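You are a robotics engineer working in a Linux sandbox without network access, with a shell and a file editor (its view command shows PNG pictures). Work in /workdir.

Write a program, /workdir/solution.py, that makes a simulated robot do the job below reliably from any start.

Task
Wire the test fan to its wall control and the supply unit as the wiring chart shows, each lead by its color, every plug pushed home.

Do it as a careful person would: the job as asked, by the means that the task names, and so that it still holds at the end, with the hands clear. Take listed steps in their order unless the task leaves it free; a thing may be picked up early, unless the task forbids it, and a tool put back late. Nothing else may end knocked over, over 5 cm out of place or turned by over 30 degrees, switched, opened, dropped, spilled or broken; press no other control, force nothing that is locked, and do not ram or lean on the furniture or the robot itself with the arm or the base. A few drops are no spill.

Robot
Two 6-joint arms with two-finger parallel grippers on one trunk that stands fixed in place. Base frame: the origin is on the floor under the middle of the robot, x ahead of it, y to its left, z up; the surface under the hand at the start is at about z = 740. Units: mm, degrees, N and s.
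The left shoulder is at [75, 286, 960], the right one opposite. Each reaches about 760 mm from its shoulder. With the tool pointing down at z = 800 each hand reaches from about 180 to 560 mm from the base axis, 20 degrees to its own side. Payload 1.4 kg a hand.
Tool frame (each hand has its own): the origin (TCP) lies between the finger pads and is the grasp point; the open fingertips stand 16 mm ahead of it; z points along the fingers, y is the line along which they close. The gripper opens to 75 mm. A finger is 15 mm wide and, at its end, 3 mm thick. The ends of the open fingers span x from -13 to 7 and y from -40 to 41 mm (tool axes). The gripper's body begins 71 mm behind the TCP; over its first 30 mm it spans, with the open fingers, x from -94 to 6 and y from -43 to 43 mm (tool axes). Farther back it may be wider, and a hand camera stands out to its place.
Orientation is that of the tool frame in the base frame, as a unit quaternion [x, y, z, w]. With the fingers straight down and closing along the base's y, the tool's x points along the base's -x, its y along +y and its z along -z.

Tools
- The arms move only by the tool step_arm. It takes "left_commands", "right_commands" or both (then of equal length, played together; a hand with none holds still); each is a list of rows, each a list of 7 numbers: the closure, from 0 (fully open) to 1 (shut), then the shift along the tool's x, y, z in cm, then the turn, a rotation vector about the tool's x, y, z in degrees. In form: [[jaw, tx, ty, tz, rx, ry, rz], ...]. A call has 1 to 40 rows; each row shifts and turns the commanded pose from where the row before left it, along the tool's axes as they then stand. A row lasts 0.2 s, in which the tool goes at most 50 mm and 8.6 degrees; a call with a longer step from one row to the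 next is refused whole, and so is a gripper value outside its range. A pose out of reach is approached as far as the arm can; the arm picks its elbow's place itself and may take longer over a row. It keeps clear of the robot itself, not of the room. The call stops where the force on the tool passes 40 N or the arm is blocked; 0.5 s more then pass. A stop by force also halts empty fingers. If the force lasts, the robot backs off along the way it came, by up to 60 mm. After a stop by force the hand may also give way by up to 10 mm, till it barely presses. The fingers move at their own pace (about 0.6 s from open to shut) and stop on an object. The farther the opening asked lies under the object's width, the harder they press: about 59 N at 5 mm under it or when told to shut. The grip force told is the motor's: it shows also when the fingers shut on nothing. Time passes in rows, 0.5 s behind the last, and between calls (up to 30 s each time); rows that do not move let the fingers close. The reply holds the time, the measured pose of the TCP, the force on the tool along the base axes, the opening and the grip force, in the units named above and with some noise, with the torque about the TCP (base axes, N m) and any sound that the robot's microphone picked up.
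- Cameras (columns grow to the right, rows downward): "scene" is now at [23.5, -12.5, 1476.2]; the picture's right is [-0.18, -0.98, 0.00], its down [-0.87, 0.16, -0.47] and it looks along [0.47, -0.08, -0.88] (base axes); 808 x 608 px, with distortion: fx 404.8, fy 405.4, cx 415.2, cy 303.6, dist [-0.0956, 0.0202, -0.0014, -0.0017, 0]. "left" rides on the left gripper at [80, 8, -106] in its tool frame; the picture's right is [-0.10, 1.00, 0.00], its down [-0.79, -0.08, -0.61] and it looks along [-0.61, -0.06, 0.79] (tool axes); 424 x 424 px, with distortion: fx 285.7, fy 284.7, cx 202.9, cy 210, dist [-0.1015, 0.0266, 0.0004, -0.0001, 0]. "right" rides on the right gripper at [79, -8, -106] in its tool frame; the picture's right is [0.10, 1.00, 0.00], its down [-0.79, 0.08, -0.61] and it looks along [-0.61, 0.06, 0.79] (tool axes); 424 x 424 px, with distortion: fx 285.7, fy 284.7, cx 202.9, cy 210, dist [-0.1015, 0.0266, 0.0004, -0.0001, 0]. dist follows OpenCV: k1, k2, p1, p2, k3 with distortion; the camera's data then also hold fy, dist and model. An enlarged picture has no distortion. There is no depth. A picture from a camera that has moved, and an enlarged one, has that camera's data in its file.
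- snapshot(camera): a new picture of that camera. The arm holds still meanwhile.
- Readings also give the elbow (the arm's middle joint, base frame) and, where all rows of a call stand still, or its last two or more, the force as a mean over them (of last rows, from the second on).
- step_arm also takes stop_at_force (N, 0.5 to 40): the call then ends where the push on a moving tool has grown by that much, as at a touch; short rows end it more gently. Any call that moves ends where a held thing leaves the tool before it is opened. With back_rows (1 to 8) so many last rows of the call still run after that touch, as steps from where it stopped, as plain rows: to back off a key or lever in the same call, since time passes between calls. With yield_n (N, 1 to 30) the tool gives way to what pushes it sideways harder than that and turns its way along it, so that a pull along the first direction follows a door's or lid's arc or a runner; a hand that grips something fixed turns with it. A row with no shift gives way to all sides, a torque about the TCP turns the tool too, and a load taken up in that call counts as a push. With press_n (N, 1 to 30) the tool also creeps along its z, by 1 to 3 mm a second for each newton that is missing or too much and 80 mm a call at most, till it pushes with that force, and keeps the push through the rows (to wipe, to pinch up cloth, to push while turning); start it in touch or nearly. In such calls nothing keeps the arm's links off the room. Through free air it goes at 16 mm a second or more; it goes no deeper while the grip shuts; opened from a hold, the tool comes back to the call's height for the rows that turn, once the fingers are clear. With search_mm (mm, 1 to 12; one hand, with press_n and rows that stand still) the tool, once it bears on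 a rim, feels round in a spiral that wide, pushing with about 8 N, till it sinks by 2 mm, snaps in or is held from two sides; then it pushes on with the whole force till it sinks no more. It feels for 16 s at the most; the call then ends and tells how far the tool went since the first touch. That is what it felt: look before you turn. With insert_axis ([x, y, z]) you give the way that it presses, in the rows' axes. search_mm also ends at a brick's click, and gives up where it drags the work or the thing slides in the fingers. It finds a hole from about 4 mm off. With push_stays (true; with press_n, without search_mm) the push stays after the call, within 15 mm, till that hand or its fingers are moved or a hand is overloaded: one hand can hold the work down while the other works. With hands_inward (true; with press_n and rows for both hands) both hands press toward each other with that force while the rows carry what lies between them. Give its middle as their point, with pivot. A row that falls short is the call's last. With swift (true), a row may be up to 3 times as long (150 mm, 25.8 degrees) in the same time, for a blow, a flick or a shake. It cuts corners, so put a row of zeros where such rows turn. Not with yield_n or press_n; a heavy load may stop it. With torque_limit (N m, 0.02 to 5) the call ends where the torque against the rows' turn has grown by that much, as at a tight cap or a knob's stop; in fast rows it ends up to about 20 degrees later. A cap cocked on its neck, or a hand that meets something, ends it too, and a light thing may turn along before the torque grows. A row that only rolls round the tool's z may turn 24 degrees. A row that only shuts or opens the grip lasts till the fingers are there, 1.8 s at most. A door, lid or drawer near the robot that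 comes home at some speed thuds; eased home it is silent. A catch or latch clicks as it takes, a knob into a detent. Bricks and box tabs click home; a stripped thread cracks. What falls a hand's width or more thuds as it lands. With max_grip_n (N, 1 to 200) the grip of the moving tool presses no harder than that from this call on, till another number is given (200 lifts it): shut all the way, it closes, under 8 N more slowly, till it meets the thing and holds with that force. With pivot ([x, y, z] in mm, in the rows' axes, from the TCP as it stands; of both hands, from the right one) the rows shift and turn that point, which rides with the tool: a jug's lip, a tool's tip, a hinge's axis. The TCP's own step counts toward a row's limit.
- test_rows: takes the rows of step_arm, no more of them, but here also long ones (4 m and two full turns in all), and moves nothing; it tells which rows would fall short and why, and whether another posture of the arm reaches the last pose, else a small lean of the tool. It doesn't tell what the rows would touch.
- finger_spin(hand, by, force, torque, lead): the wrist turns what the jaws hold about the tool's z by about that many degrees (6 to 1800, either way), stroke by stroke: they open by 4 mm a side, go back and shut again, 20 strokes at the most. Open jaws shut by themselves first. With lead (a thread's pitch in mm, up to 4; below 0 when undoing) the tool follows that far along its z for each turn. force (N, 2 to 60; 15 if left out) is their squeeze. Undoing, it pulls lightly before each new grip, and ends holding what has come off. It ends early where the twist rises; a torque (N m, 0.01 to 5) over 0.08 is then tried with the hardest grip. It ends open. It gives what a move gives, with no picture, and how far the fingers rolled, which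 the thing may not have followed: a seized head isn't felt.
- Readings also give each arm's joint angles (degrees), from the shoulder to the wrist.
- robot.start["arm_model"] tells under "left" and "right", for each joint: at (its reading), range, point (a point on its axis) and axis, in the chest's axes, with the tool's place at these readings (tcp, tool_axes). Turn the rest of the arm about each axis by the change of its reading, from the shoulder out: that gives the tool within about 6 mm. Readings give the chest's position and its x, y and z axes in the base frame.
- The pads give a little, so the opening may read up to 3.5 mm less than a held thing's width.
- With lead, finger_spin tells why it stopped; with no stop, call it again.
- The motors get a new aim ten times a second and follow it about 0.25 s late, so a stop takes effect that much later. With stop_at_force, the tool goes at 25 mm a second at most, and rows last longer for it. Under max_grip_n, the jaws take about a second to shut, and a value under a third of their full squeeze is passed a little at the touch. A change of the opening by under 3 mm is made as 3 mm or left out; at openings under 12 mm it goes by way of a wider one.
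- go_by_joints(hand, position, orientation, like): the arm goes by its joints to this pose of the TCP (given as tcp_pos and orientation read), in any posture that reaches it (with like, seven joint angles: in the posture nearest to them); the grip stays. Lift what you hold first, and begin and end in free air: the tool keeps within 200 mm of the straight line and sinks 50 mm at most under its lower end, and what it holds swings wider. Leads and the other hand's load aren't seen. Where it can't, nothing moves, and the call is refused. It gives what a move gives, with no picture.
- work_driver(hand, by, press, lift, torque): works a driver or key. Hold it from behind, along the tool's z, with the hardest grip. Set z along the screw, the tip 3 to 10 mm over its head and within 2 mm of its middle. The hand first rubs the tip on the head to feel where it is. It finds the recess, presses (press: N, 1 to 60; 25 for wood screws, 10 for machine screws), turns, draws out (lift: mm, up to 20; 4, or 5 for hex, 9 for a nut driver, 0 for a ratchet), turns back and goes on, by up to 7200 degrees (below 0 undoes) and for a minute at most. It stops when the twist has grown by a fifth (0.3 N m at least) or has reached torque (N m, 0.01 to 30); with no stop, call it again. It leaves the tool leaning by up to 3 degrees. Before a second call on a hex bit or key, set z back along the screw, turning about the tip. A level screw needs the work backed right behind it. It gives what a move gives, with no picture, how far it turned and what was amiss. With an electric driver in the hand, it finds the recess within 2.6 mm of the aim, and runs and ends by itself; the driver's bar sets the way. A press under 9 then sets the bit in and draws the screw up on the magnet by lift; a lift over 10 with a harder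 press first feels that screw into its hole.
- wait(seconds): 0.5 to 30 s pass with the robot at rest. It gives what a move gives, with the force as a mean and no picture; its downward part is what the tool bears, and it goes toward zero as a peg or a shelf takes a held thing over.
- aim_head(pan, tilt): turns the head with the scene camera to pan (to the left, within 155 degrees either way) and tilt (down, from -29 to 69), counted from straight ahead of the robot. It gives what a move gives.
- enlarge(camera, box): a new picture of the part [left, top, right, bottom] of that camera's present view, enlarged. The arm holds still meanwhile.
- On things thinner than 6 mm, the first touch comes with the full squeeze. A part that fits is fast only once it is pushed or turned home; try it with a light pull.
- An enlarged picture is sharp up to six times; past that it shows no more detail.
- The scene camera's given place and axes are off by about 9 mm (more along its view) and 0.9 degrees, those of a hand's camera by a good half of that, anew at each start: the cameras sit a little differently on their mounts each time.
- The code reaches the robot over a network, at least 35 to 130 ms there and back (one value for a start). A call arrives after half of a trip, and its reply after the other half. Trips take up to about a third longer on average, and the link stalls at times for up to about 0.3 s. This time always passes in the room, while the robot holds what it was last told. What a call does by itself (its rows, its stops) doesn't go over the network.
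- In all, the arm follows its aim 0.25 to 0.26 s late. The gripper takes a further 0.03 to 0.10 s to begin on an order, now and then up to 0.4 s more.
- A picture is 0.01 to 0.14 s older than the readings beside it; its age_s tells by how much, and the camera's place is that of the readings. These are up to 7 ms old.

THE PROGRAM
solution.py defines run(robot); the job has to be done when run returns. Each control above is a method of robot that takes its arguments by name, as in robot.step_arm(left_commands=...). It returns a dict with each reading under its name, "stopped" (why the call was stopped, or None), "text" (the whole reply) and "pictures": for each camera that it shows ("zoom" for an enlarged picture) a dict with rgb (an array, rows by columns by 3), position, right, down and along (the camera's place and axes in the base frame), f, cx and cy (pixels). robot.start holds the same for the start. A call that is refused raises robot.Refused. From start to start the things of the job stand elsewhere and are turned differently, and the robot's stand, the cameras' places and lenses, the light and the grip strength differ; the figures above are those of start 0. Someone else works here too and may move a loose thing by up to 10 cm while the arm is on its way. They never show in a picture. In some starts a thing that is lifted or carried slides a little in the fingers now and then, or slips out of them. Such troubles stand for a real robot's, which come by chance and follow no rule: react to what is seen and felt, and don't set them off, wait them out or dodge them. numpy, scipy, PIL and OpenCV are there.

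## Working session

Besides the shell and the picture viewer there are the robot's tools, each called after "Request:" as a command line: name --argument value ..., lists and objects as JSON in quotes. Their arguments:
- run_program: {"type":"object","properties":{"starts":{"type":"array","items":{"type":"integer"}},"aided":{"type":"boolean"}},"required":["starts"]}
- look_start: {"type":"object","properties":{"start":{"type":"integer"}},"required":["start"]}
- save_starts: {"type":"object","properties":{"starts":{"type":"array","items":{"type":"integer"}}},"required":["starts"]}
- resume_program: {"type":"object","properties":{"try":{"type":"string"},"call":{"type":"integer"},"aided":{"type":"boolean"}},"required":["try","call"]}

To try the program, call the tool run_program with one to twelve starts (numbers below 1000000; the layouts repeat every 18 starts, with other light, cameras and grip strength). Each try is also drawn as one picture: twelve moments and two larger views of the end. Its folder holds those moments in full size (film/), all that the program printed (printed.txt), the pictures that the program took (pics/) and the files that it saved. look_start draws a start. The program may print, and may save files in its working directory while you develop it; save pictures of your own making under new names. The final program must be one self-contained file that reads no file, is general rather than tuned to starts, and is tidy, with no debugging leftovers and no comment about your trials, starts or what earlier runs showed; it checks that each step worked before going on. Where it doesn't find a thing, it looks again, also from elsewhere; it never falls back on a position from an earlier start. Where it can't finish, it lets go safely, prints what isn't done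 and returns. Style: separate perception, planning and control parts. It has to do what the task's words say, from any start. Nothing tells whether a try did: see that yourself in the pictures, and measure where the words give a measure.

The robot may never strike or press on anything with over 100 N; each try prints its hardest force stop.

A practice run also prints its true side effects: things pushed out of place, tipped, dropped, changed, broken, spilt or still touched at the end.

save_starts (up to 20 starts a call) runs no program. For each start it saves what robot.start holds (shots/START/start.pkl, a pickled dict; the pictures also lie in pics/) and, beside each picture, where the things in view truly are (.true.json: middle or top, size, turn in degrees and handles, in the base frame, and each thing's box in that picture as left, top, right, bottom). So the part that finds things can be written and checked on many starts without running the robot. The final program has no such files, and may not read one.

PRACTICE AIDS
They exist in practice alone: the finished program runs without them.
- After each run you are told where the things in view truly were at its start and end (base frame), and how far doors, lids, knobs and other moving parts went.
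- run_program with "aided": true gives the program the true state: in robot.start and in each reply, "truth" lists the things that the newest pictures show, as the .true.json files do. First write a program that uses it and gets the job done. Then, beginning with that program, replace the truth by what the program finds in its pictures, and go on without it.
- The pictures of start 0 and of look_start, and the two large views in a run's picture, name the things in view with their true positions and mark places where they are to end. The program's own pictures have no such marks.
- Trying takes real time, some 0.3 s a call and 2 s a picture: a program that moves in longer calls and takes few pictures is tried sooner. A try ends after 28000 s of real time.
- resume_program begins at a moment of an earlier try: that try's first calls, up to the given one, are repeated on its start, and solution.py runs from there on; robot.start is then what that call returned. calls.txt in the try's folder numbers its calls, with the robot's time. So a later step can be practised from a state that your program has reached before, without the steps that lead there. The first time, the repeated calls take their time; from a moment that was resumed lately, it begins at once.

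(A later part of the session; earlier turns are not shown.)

View /workdir/pics/all0.png

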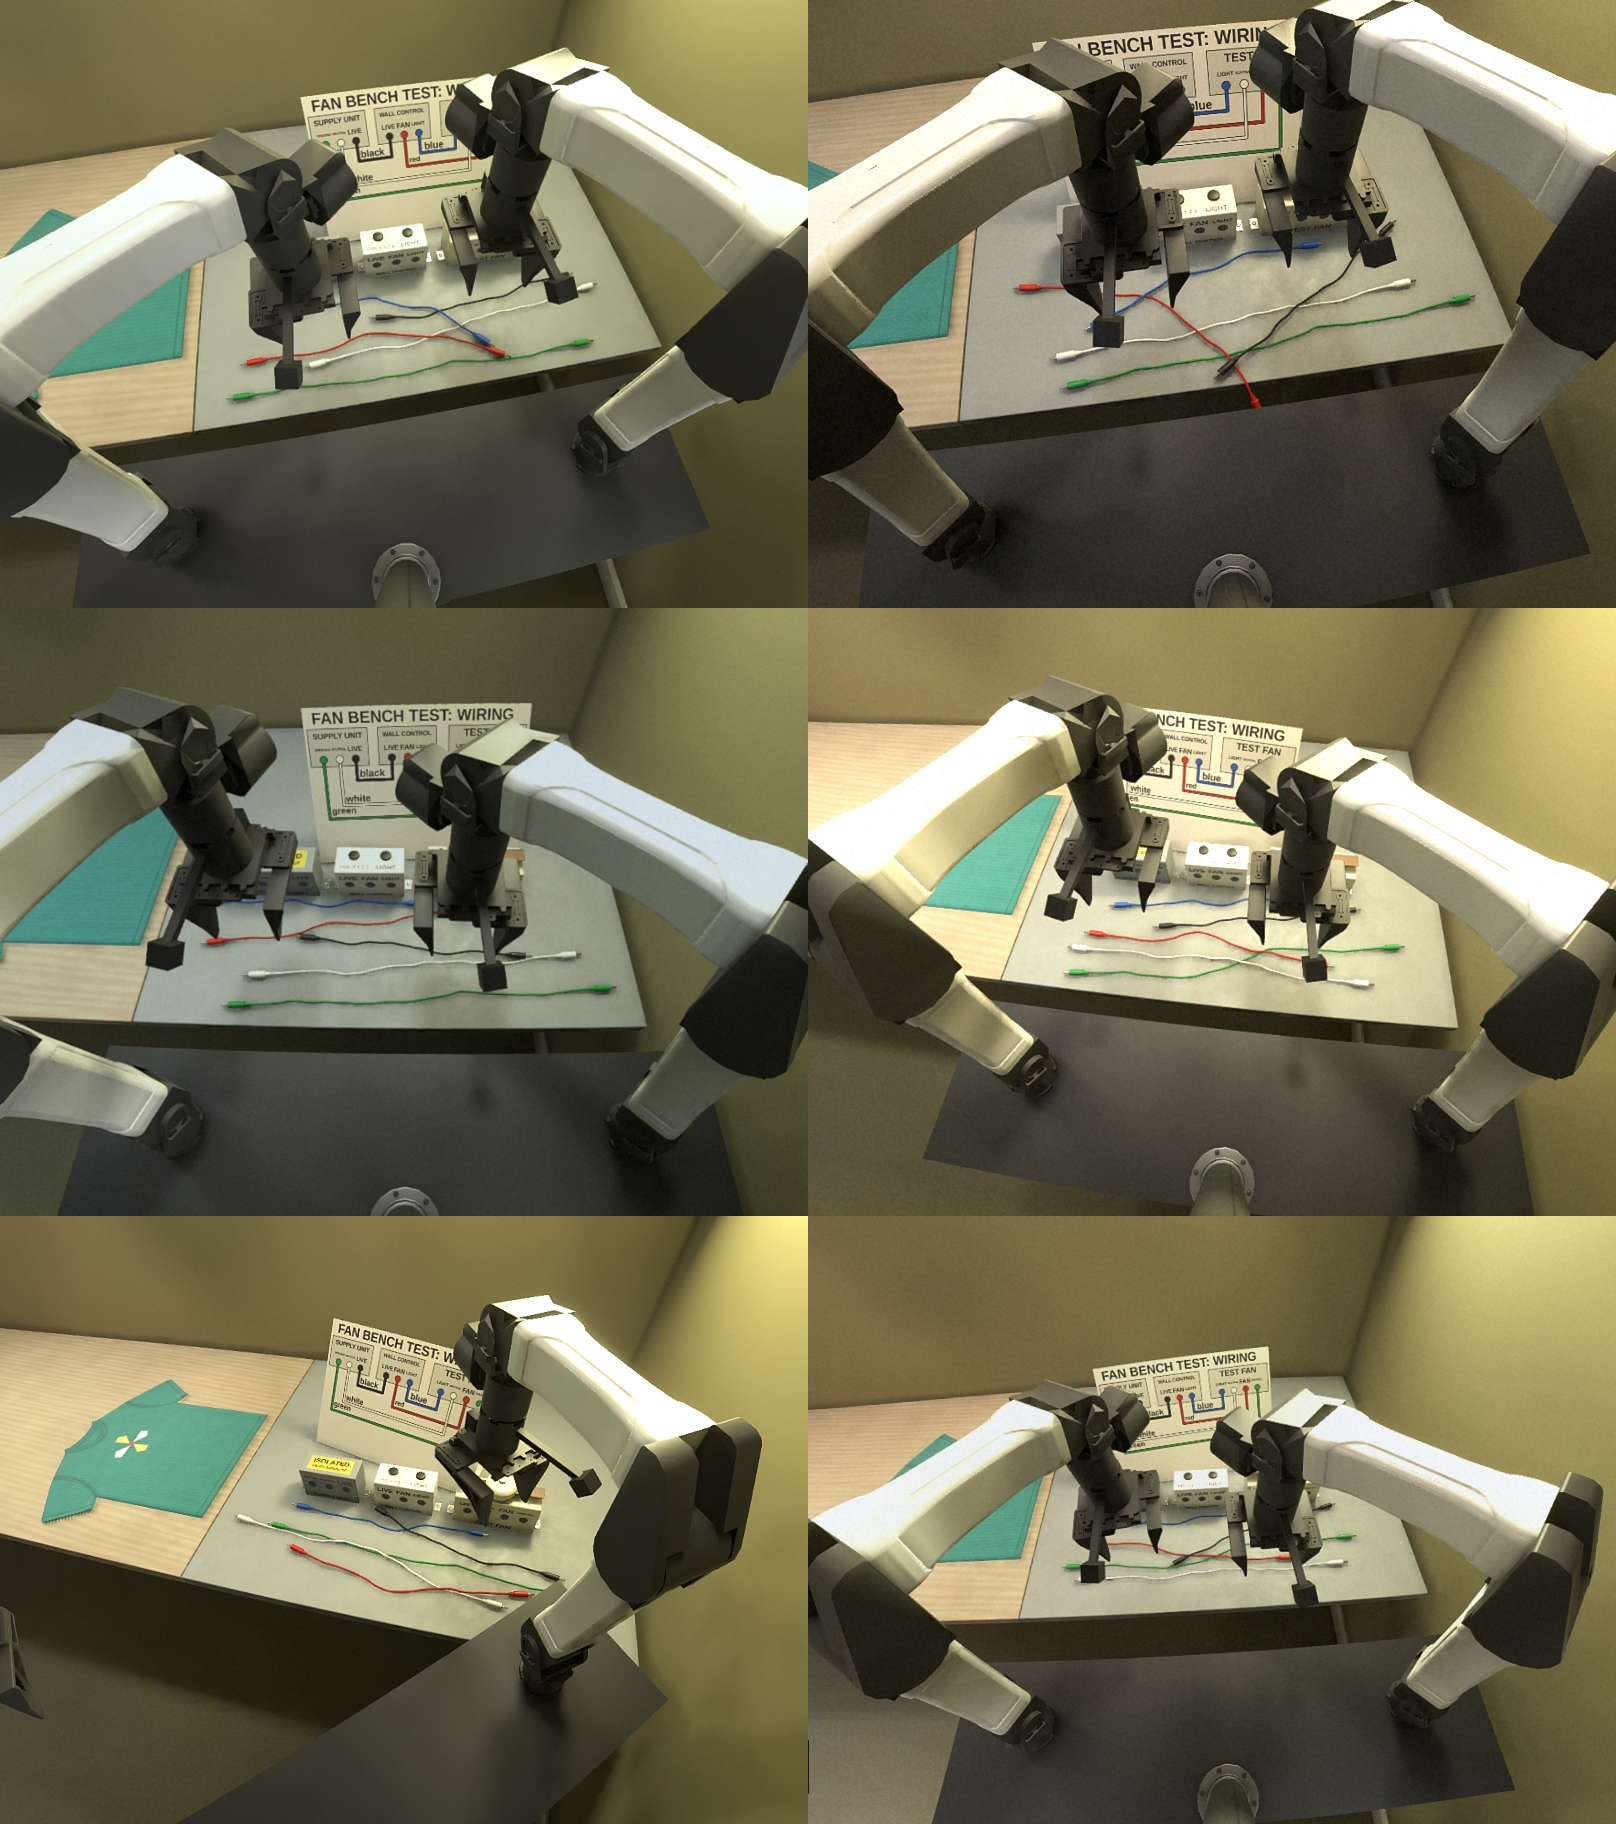

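View /workdir/pics/all1.png

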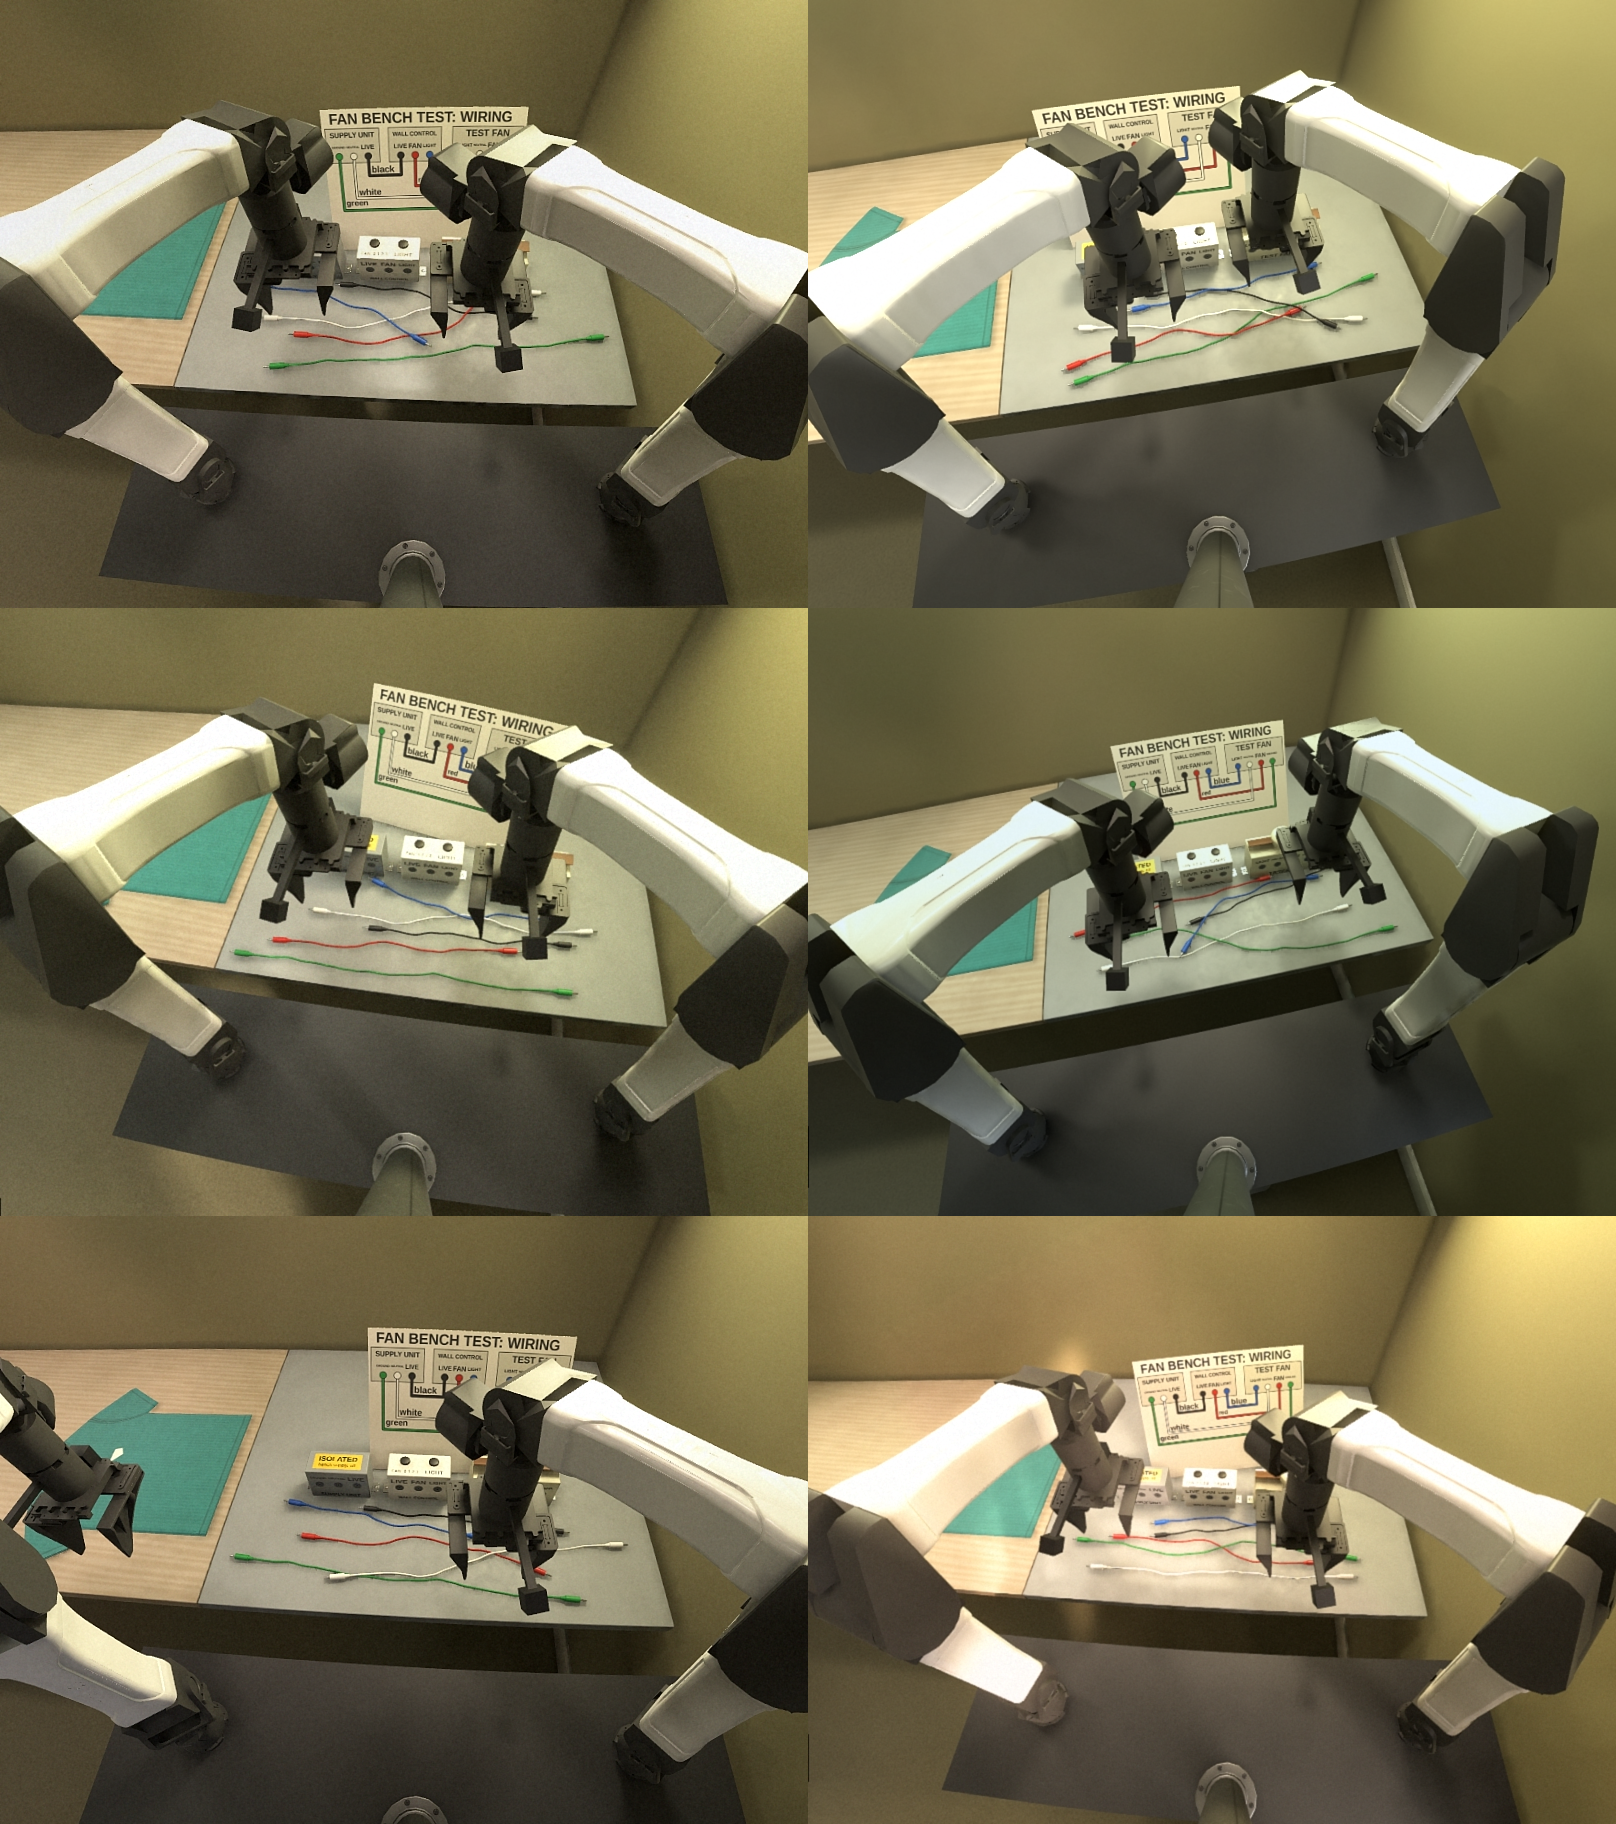

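View /workdir/pics/all2.png

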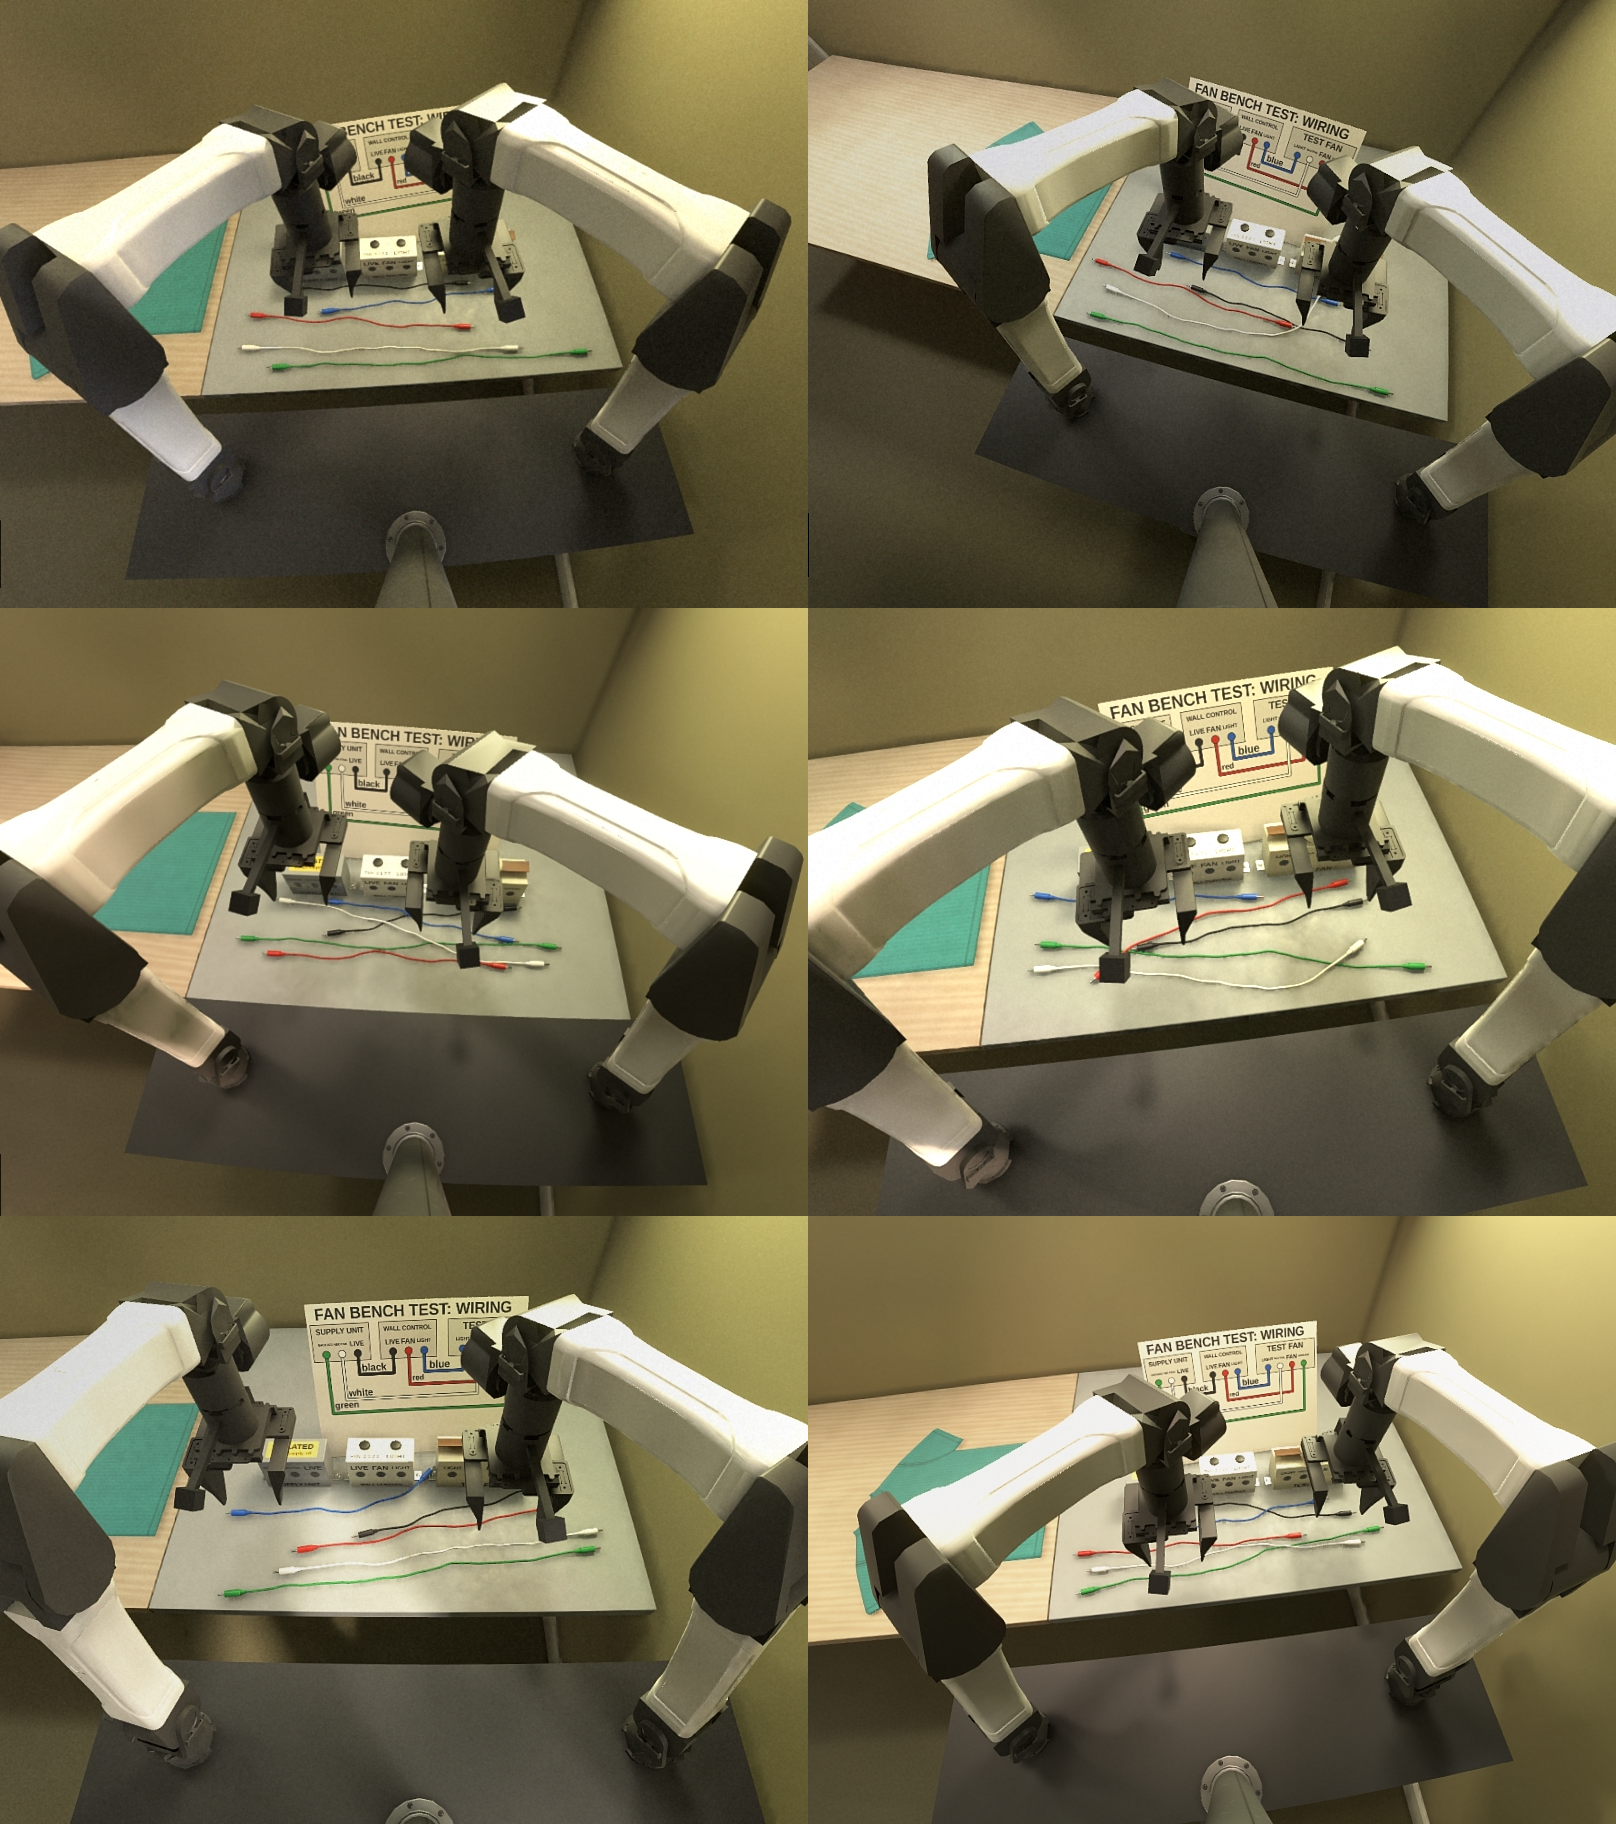

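```bash
cd /workdir && python3 -c "
import pickle
for i in range(18):
    s=pickle.load(open(f'shots/{i}/start.pkl','rb'))
    print(i,s['left_tcp_pos'],s['left_orientation'],s['right_tcp_pos'],s['right_orientation'],s['head pan, tilt'],s['chest position'], [round(s['pictures'][c]['f']) for c in ('scene','left','right')], s['pictures']['left']['rgb'].shape)
s=pickle.load(open(f'shots/4/start.pkl','rb'));print(s['text'])
"
```

```text
0 [262.3, 74.1, 994.8] [0.002, 1.0, 0.006, -0.002] [279.4, -182.7, 1021.9] [-0.001, 1.0, 0.003, 0.001] [-10.2, 61.8] [-0.1, 0.0, 960.0] [405, 286, 286] (424, 424, 3)
1 [267.0, 60.4, 995.1] [0.002, 1.0, 0.0, 0.004] [300.0, -146.8, 994.8] [-0.001, 1.0, 0.004, 0.004] [-7.9, 64.1] [0.1, -0.1, 960.0] [476, 286, 286] (424, 424, 3)
2 [270.5, 195.0, 1024.3] [0.0, 1.0, -0.002, 0.0] [264.0, -66.9, 995.3] [-0.002, 1.0, 0.003, 0.0] [0.3, 60.5] [0.1, -0.1, 960.0] [427, 286, 286] (424, 424, 3)
3 [282.0, 178.1, 1028.1] [0.001, 1.0, -0.004, 0.001] [266.0, -60.2, 995.1] [-0.002, 1.0, 0.004, 0.0] [6.7, 62.1] [0.2, -0.0, 960.0] [388, 286, 286] (424, 424, 3)
4 [306.5, 301.5, 1027.8] [0.0, 1.0, 0.002, 0.002] [251.7, -348.5, 1028.7] [-0.005, 1.0, 0.002, 0.001] [-33.3, 54.0] [-0.1, 0.1, 960.1] [414, 286, 286] (424, 424, 3)
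5 [300.3, 140.6, 995.3] [0.003, 1.0, -0.001, -0.004] [258.9, -89.0, 994.7] [-0.002, 1.0, -0.002, 0.002] [-2.3, 57.5] [-0.2, -0.1, 959.8] [352, 286, 286] (424, 424, 3)
6 [284.4, 176.1, 994.9] [0.002, 1.0, 0.001, 0.003] [263.0, -74.8, 994.7] [-0.003, 1.0, -0.002, 0.002] [3.4, 61.5] [0.1, -0.2, 960.2] [388, 286, 286] (424, 424, 3)
7 [267.5, 57.0, 995.1] [0.002, 1.0, 0.001, 0.002] [303.7, -139.8, 994.8] [-0.003, 1.0, -0.001, 0.003] [-10.6, 62.1] [-0.0, -0.0, 960.1] [381, 286, 286] (424, 424, 3)
8 [289.4, 165.7, 995.0] [0.001, 1.0, -0.003, -0.001] [259.8, -84.4, 995.5] [-0.002, 1.0, 0.007, 0.002] [8.6, 62.0] [0.1, 0.1, 960.0] [387, 286, 286] (424, 424, 3)
9 [266.4, 63.8, 995.0] [0.001, 1.0, 0.0, 0.003] [311.9, -241.1, 994.6] [-0.001, 1.0, 0.003, 0.0] [-12.5, 59.0] [-0.0, 0.0, 959.9] [351, 286, 286] (424, 424, 3)
10 [260.3, 465.2, 994.0] [-0.001, 1.0, 0.004, 0.0] [258.3, -86.9, 995.1] [-0.001, 1.0, 0.004, 0.001] [2.9, 58.5] [-0.1, -0.1, 959.9] [408, 286, 286] (424, 424, 3)
11 [320.7, 225.1, 994.8] [0.0, 1.0, 0.001, -0.009] [259.5, -84.0, 994.9] [-0.001, 1.0, 0.004, 0.0] [2.8, 57.1] [0.1, -0.1, 960.0] [348, 286, 286] (424, 424, 3)
12 [313.1, 117.1, 994.7] [0.002, 1.0, 0.001, 0.002] [261.8, -86.7, 1025.8] [-0.002, 1.0, 0.007, 0.01] [-5.1, 61.4] [-0.1, -0.0, 960.0] [353, 286, 286] (424, 424, 3)
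13 [293.2, 160.2, 995.3] [-0.001, 1.0, -0.004, 0.002] [263.1, -76.9, 994.6] [-0.002, 1.0, 0.002, 0.003] [15.2, 64.0] [0.2, -0.1, 960.1] [350, 286, 286] (424, 424, 3)
14 [282.8, 176.9, 1022.1] [-0.001, 1.0, -0.003, 0.0] [265.9, -45.7, 994.6] [-0.004, 1.0, -0.004, -0.009] [2.6, 62.5] [-0.0, -0.1, 959.9] [366, 286, 286] (424, 424, 3)
15 [264.2, 66.6, 995.0] [0.001, 1.0, -0.003, -0.001] [289.4, -166.5, 995.0] [-0.001, 1.0, 0.004, 0.002] [-6.5, 61.4] [-0.0, 0.2, 960.0] [441, 286, 286] (424, 424, 3)
16 [351.8, 228.9, 994.8] [0.0, 1.0, 0.002, 0.001] [314.2, -114.0, 994.7] [-0.001, 1.0, -0.001, 0.001] [0.4, 58.9] [0.1, 0.1, 960.1] [443, 286, 286] (424, 424, 3)
17 [269.6, 45.3, 995.1] [0.002, 1.0, 0.0, 0.003] [321.5, -228.2, 994.8] [0.0, 1.0, 0.003, -0.001] [-6.9, 58.8] [0.1, 0.0, 960.1] [376, 286, 286] (424, 424, 3)
clock: 0.0
left_tcp_pos: [306.5, 301.5, 1027.8]
left_orientation: [0.0, 1.0, 0.002, 0.002]
left_contact_force: [-0.7, 0.4, -0.6]
left_moment: [0.02, 0.0, -0.02]
left_width: 75.0
left_grip_force: 0.1
left_joint angles: [-0.2, 4.7, 0.0, 88.8, 86.4, 90.2, -0.2]
left_elbow: [101.9, 300.1, 1223.0]
right_tcp_pos: [251.7, -348.5, 1028.7]
right_orientation: [-0.005, 1.0, 0.002, 0.001]
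right_contact_force: [0.0, -0.3, 0.1]
right_moment: [-0.03, -0.01, 0.01]
right_width: 75.0
right_grip_force: 0.1
right_joint angles: [-11.7, -5.9, 0.0, 99.1, 86.8, 89.8, -12.2]
right_elbow: [53.1, -298.0, 1222.9]
chest position: [-0.1, 0.1, 960.1]
chest axes: [[1.0, 0.0, 0.0], [0.0, 1.0, 0.0], [0.0, 0.0, 1.0]]
head pan, tilt: [-33.3, 54.0]
```

```bash
cd /workdir && cat > solution.py <<'E'
import numpy as np, pickle, time, json
from scipy.spatial.transform import Rotation as Rot
def rows(r,h,p,R=None,jaw=0,n=None):
    p0=np.array(r[h+'_tcp_pos']);R0=Rot.from_quat(r[h+'_orientation'])
    d=R0.inv().apply(np.array(p)-p0)/10
    return [[jaw,*(d/n),0,0,0] for _ in range(n)]
def run(robot):
    r=robot.start
    log=[]
    t=time.time()
    r=robot.step_arm(left_commands=rows(r,'left',[280,450,1000],n=12),right_commands=rows(r,'right',[280,-450,1000],n=12))
    print(time.time()-t,r['text'],list(r['pictures']),list(r)); log.append(r)
    t=time.time()
    r=robot.snapshot(camera='scene'); log.append(r)
    print(time.time()-t,r['text'])
    for th in r.get('truth',[]): print(th)
    for box in ([280,60,540,220],[280,200,415,300],[340,200,475,300],[420,190,555,290],[200,260,420,420]):
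        t=time.time()
        r=robot.enlarge(camera='scene',box=box); log.append(r)
        print(time.time()-t,r['text'],{k:(v if k!='rgb' else v.shape) for k,v in r['pictures']['zoom'].items()})
    r=robot.enlarge(camera='left',box=[0,0,424,424]); log.append(r)
    print({k:(v if k!='rgb' else v.shape) for k,v in r['pictures']['zoom'].items()})
    r=robot.enlarge(camera='left',box=[140,140,280,280]); log.append(r)
    print({k:(v if k!='rgb' else v.shape) for k,v in r['pictures']['zoom'].items()})
    pickle.dump(log,open('log.pkl','wb'))
E
```

```text
(no output)
```

Request:
run_program --starts '[0]' --aided true

```text
start 0: the program ran to its end; ended at 4 s after 9 calls; force stops 0; side effects: none; picture: runs/003_start0/film.png
truly, at the start (base frame, mm): green test lead middle [273.0, -79.0, 742.0]; green lead plug middle [279.0, 252.0, 746.0], turned -179.0 degrees; green lead plug middle [270.0, -410.0, 746.0], turned -176.0 degrees; white test lead middle [352.0, -181.0, 742.0]; white lead plug middle [319.0, 108.0, 746.0], turned -6.0 degrees; white lead plug middle [390.0, -470.0, 746.0], turned -171.0 degrees; red test lead middle [342.0, -12.0, 743.0]; red lead plug middle [344.0, 226.0, 746.0], turned 2.0 degrees; red lead plug middle [280.0, -238.0, 746.0], turned 149.0 degrees; black test lead middle [402.0, -228.0, 743.0]; black lead plug middle [395.0, -28.0, 746.0], turned -16.0 degrees; black lead plug middle [426.0, -427.0, 746.0], turned -1.0 degrees; blue test lead middle [412.0, -52.0, 744.0]; blue lead plug middle [434.0, 142.0, 746.0], turned -174.0 degrees; blue lead plug middle [311.0, -217.0, 746.0], turned -29.0 degrees
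truly, at the end (base frame, mm): green test lead middle [273.0, -79.0, 742.0]; green lead plug middle [279.0, 252.0, 746.0], turned -179.0 degrees; green lead plug middle [270.0, -410.0, 746.0], turned -176.0 degrees; white test lead middle [352.0, -181.0, 742.0]; white lead plug middle [319.0, 108.0, 746.0], turned -6.0 degrees; white lead plug middle [390.0, -470.0, 746.0], turned -171.0 degrees; red test lead middle [342.0, -12.0, 743.0]; red lead plug middle [344.0, 226.0, 746.0], turned 2.0 degrees; red lead plug middle [280.0, -238.0, 746.0], turned 149.0 degrees; black test lead middle [402.0, -228.0, 743.0]; black lead plug middle [395.0, -28.0, 746.0], turned -16.0 degrees; black lead plug middle [426.0, -427.0, 746.0], turned -1.0 degrees; blue test lead middle [412.0, -52.0, 744.0]; blue lead plug middle [434.0, 142.0, 746.0], turned -174.0 degrees; blue lead plug middle [311.0, -217.0, 746.0], turned -29.0 degrees; teal t-shirt middle [560.0, 629.0, 742.0], its own corners (two of the hem, then the upper outer ends) [[378.0, 369.0, 742.0], [742.0, 369.0, 743.0], [834.0, 756.0, 743.0], [286.0, 756.0, 743.0]], the middle of its top edge [560.0, 853.0, 742.0], 100% lying open
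 -29.0, 'tilt': 87, 'foot_top_z': [738.0, 754.0]}
{'name': 'teal t-shirt', 'centre': [560.0, 629.0, 742.0], 'corners': [[286.0, 756.0, 743.0], [378.0, 369.0, 742.0], [742.0, 369.0, 743.0], [834.0, 756.0, 743.0]], 'top_z': 747.0, 'own_corners': [[378.0, 369.0, 742.0], [742.0, 369.0, 743.0], [834.0, 756.0, 743.0], [286.0, 756.0, 743.0]], 'lies_open': 1.0, 'neck': [560.0, 853.0, 742.0]}
0.685427188873291 2.98 times; it has an f, cx and cy of its own {'position': array([  23.4,  -12.5, 1476.2]), 'right': array([-0.1778, -0.9841,  0.    ]), 'down': array([-0.8672,  0.1567, -0.4727]), 'along': array([ 0.4652, -0.0841, -0.8812]), 'f': 1206.5, 'cx': 418.7, 'cy': 807.3, 'age_s': 0.074, 'rgb': (609, 808, 3)}
1.1682453155517578 5.90 times; it has an f, cx and cy of its own {'position': array([  23.5,  -12.5, 1476.2]), 'right': array([-0.1778, -0.9841,  0.    ]), 'down': array([-0.8672,  0.1567, -0.4727]), 'along': array([ 0.4652, -0.0841, -0.8812]), 'f': 2388.6, 'cx': 809.0, 'cy': 624.7, 'age_s': 0.091, 'rgb': (609, 808, 3)}
0.7201170921325684 5.94 times; it has an f, cx and cy of its own {'position': array([  23.5,  -12.5, 1476.2]), 'right': array([-0.1778, -0.9841,  0.    ]), 'down': array([-0.8672,  0.1567, -0.4727]), 'along': array([ 0.4652, -0.0841, -0.8812]), 'f': 2403.2, 'cx': 449.7, 'cy': 624.7, 'age_s': 0.071, 'rgb': (609, 808, 3)}
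0.6628875732421875 5.86 times; it has an f, cx and cy of its own {'position': array([  23.5,  -12.5, 1476.2]), 'right': array([-0.1778, -0.9841,  0.    ]), 'down': array([-0.8672,  0.1567, -0.4727]), 'along': array([ 0.4652, -0.0841, -0.8812]), 'f': 2372.6, 'cx': -28.2, 'cy': 682.9, 'age_s': 0.074, 'rgb': (609, 808, 3)}
0.6260571479797363 3.56 times; it has an f, cx and cy of its own {'position': array([  23.5,  -12.5, 1476.2]), 'right': array([-0.1778, -0.9841,  0.    ]), 'down': array([-0.8672,  0.1567, -0.4727]), 'along': array([ 0.4652, -0.0841, -0.8812]), 'f': 1439.7, 'cx': 790.5, 'cy': 169.4, 'age_s': 0.1, 'rgb': (609, 808, 3)}
{'position': array([ 197.3,  454.1, 1106.6]), 'right': array([0.101 , 0.9947, 0.0166]), 'down': array([ 0.7936, -0.0906,  0.6017]), 'along': array([ 0.6   , -0.0475, -0.7986]), 'f': 259.1, 'cx': 202.5, 'cy': 210.1, 'age_s': 0.079, 'rgb': (424, 424, 3)}
{'position': array([ 197.3,  454.1, 1106.6]), 'right': array([0.101 , 0.9947, 0.0166]), 'down': array([ 0.7936, -0.0906,  0.6017]), 'along': array([ 0.6   , -0.0475, -0.7986]), 'f': 850.7, 'cx': 190.3, 'cy': 211.9, 'age_s': 0.072, 'rgb': (424, 424, 3)}
```

```bash
cd /workdir && ls runs/003_start0 runs/003_start0/*/ && cut -c1-400 runs/003_start0/printed.txt | head -50; cat runs/003_start0/calls.txt | cut -c1-200; cat > tools.py <<'E'
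import sys
from PIL import Image, ImageDraw
def montage(files,out,cols=2,scale=1.0,label=True):
    ims=[Image.open(f).convert('RGB') if isinstance(f,str) else Image.fromarray(f) for f in files]
    w=int(max(i.width for i in ims)*scale);h=int(max(i.height for i in ims)*scale)
    rows=(len(ims)+cols-1)//cols
    W=Image.new('RGB',(w*cols,h*rows))
    for k,i in enumerate(ims):
        i=i.resize((int(i.width*scale),int(i.height*scale)),Image.LANCZOS)
        if label and isinstance(files[k],str): ImageDraw.Draw(i).text((3,3),files[k].split('/')[-1],fill=(255,0,255))
        W.paste(i,(w*(k%cols),h*(k//cols)))
    W.save(out)
if __name__=='__main__':
    montage(sys.argv[4:],sys.argv[1],int(sys.argv[2]),float(sys.argv[3]))
E
```

```text
runs/003_start0:
calls.txt
film
film.png
log.pkl
pics
printed.txt
solution.py

runs/003_start0/film/:
00_0s.png
01_0s.png
02_0s.png
03_3s.png
04_3s.png
05_3s.png
06_3s.png
07_3s.png
08_3s.png
09_4s.png
10_4s.png
11_4s.png

runs/003_start0/pics/:
000_left.json
000_left.png
000_right.json
000_right.png
000_scene.json
000_scene.png
002_scene.json
002_scene.png
003_zoom.json
003_zoom.png
004_zoom.json
004_zoom.png
005_zoom.json
005_zoom.png
006_zoom.json
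006_zoom.png
007_zoom.json
007_zoom.png
008_zoom.json
008_zoom.png
009_zoom.json
009_zoom.png
1.4626657962799072 clock: 3.0
left_tcp_pos: [276.7, 448.6, 998.9]
left_orientation: [0.002, 1.0, 0.008, -0.006]
left_contact_force: [-0.8, -1.7, 0.4]
left_moment: [0.02, 0.05, 0.07]
left_width: 74.9
left_grip_force: 0.0
left_joint angles: [-29.0, 6.3, 0.0, 93.8, 80.1, 91.2, -29.2]
left_elbow: [103.0, 324.0, 1221.9]
right_tcp_pos: [278.7, -447.6, 999.3]
right_orientation: [-0.001, 1.0, -0.001, -0.002]
right_contact_force: [-2.8, 1.1, -2.4]
right_moment: [-0.03, 0.03, -0.1]
right_width: 74.9
right_grip_force: 0.0
right_joint angles: [-29.2, 6.7, 0.0, 93.2, 80.4, 90.2, -29.3]
right_elbow: [104.1, -325.0, 1222.1]
left joints allow a turn about the tool's z of: [90.0, -160.0]
right joints allow a turn about the tool's z of: [160.0, -90.0]
chest position: [-0.1, 0.0, 960.0]
chest axes: [[1.0, 0.0, 0.0], [0.0, 1.0, 0.0], [0.0, 0.0, 1.0]]
head pan, tilt: [-10.2, 61.8] [] ['stopped', 'text', 'clock', 'left_tcp_pos', 'left_orientation', 'left_contact_force', 'left_moment', 'left_width', 'left_grip_force', 'left_joint angles', 'left_elbow', 'right_tcp_pos', 'right_orientation', 'right_contact_force', 'right_moment', 'right_width', 'right_grip_force', 'right_joint angles', 'right_elbow', "left joints allow a turn about the tool's z of"
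0.8806803226470947 taken
{'name': 'green test lead', 'centre': [273.0, -79.0, 742.0], 'corners': [[279.0, 228.0, 746.0], [270.0, -386.0, 746.0], [270.0, -386.0, 746.0], [279.0, 228.0, 746.0]], 'top_z': 746.0}
{'name': 'green lead plug', 'centre': [279.0, 252.0, 746.0], 'size': [12.0, 12.0, 52.0], 'yaw': -179.0, 'tilt': 90, 'foot_top_z': [740.0, 752.0]}
{'name': 'green lead plug', 'centre': [270.0, -410.0, 746.0], 'size': [12.0, 12.0, 52.0], 'yaw': -176.0, 'tilt': 90, 'foot_top_z': [740.0, 752.0]}
{'name': 'white test lead', 'centre': [352.0, -181.0, 742.0], 'corners': [[322.0, 84.0, 746.0], [388.0, -446.0, 746.0], [388.0, -446.0, 746.0], [322.0, 84.0, 746.0]], 'top_z': 746.0}
{'name': 'white lead plug', 'centre': [319.0, 108.0, 746.0], 'size': [12.0, 12.0, 52.0], 'yaw': -6.0, 'tilt': 90, 'foot_top_z': [740.0, 752.0]}
{'name': 'white lead plug', 'centre': [390.0, -470.0, 746.0], 'size': [12.0, 12.0, 52.0], 'yaw': -171.0, 'tilt': 90, 'foot_top_z': [740.0, 752.0]}
{'name': 'red test lead', 'centre': [342.0, -12.0, 743.0], 'corners': [[293.0, -218.0, 746.0], [293.0, -218.0, 746.0], [345.0, 202.0, 746.0], [345.0, 202.0, 746.0]], 'top_z': 746.0}
{'name': 'red lead plug', 'centre': [344.0, 226.0, 746.0], 'size': [12.0, 12.0, 52.0], 'yaw': 2.0, 'tilt': 90, 'foot_top_z': [739.0, 753.0]}
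{'name': 'red lead plug', 'centre': [280.0, -238.0, 746.0], 'size': [12.0, 12.0, 52.0], 'yaw': 149.0, 'tilt': 90, 'foot_top_z': [739.0, 753.0]}
{'name': 'black test lead', 'centre': [402.0, -228.0, 743.0], 'corners': [[392.0, -52.0, 746.0], [425.0, -403.0, 746.0], [425.0, -403.0, 746.0], [392.0, -52.0, 746.0]], 'top_z': 746.0}
{'name': 'black lead plug', 'centre': [395.0, -28.0, 746.0], 'size': [12.0, 12.0, 52.0], 'yaw': -16.0, 'tilt': 90, 'foot_top_z': [740.0, 752.0]}
{'name': 'black lead plug', 'centre': [426.0, -427.0, 746.0], 'size': [12.0, 12.0, 52.0], 'yaw': -1.0, 'tilt': 90, 'foot_top_z': [740.0, 752.0]}
{'name': 'blue test lead', 'centre': [412.0, -52.0, 744.0], 'corners': [[328.0, -200.0, 747.0], [328.0, -200.0, 747.0], [436.0, 118.0, 746.0], [436.0, 118.0, 746.0]], 'top_z': 747.0}
{'name': 'blue lead plug', 'centre': [434.0, 142.0, 746.0], 'size': [12.0, 12.0, 52.0], 'yaw': -174.0, 'tilt': 90, 'foot_top_z': [739.0, 753.0]}
{'name': 'blue lead plug', 'centre': [311.0, -217.0, 746.0], 'size': [12.0, 12.0, 52.0], 'yaw': -29.0, 'tilt': 87, 'foot_top_z': [738.0, 754.0]}
{'name': 'teal t-shirt', 'centre': [560.0, 629.0, 742.0], 'corners': [[286.0, 756.0, 743.0], [378.0, 369.0, 742.0], [742.0, 369.0, 743.0], [834.0, 756.0, 743.0]], 'top_z': 747.0, 'own_corners': [[378.0, 369.0, 742.0], [742.0, 369.0, 743.0], [834.0, 756.0, 743.0], [286.0, 756.0, 743.0]], 'lies_open': 1.0, 'neck': [560.0, 853.0, 742.0]}
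0.685427188873291 2.98 times; it has an f, cx and cy of its own {'position': array([  23.4,  -12.5, 1476.2]), 'right': array([-0.1778, -0.9841,  0.    ]), 'down': array([-0.8672,  0.1567, -0.4727]), 'along': array([ 0.4652, -0.0841, -0.8812]), 'f': 1206.5, 'cx': 418.7, 'cy': 807.3, 'age_s': 0.074, 'rgb': (609, 808, 3)}
1.1682453155517578 5.90 times; it has an f, cx and cy of its own {'position': array([  23.5,  -12.5, 1476.2]), 'right': array([-0.1778, -0.9841,  0.    ]), 'down': array([-0.8672,  0.1567, -0.4727]), 'along': array([ 0.4652, -0.0841, -0.8812]), 'f': 2388.6, 'cx': 809.0, 'cy': 624.7, 'age_s': 0.091, 'rgb': (609, 808, 3)}
0.7201170921325684 5.94 times; it has an f, cx and cy of its own {'position': array([  23.5,  -12.5, 1476.2]), 'right': array([-0.1778, -0.9841,  0.    ]), 'down': array([-0.8672,  0.1567, -0.4727]), 'along': array([ 0.4652, -0.0841, -0.8812]), 'f': 2403.2, 'cx': 449.7, 'cy': 624.7, 'age_s': 0.071, 'rgb': (609, 808, 3)}
0.6628875732421875 5.86 times; it has an f, cx and cy of its own {'position': array([  23.5,  -12.5, 1476.2]), 'right': array([-0.1778, -0.9841,  0.    ]), 'down': array([-0.8672,  0.1567, -0.4727]), 'along': array([ 0.4652, -0.0841, -0.8812]), 'f': 2372.6, 'cx': -28.2, 'cy': 682.9, 'age_s': 0.074, 'rgb': (609, 808, 3)}
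0.6260571479797363 3.56 times; it has an f, cx and cy of its own {'position': array([  23.5,  -12.5, 1476.2]), 'right': array([-0.1778, -0.9841,  0.    ]), 'down': array([-0.8672,  0.1567, -0.4727]), 'along': array([ 0.4652, -0.0841, -0.8812]), 'f': 1439.7, 'cx': 790.5, 'cy': 169.4, 'age_s': 0.1, 'rgb': (609, 808, 3)}
{'position': array([ 197.3,  454.1, 1106.6]), 'right': array([0.101 , 0.9947, 0.0166]), 'down': array([ 0.7936, -0.0906,  0.6017]), 'along': array([ 0.6   , -0.0475, -0.7986]), 'f': 259.1, 'cx': 202.5, 'cy': 210.1, 'age_s': 0.079, 'rgb': (424, 424, 3)}
{'position': array([ 197.3,  454.1, 1106.6]), 'right': array([0.101 , 0.9947, 0.0166]), 'down': array([ 0.7936, -0.0906,  0.6017]), 'along': array([ 0.6   , -0.0475, -0.7986]), 'f': 850.7, 'cx': 190.3, 'cy': 211.9, 'age_s': 0.072, 'rgb': (424, 424, 3)}
1 3.0 s step_arm
2 3.0 s snapshot
3 3.1 s enlarge
4 3.1 s enlarge
5 3.2 s enlarge
6 3.3 s enlarge
7 3.4 s enlarge
8 3.4 s enlarge
9 3.5 s enlarge
```

```bash
cd /workdir && python3 tools.py pics/m.png 2 1 runs/003_start0/pics/002_scene.png runs/003_start0/pics/00[3-7]_zoom.png
```

```text
(no output)
```

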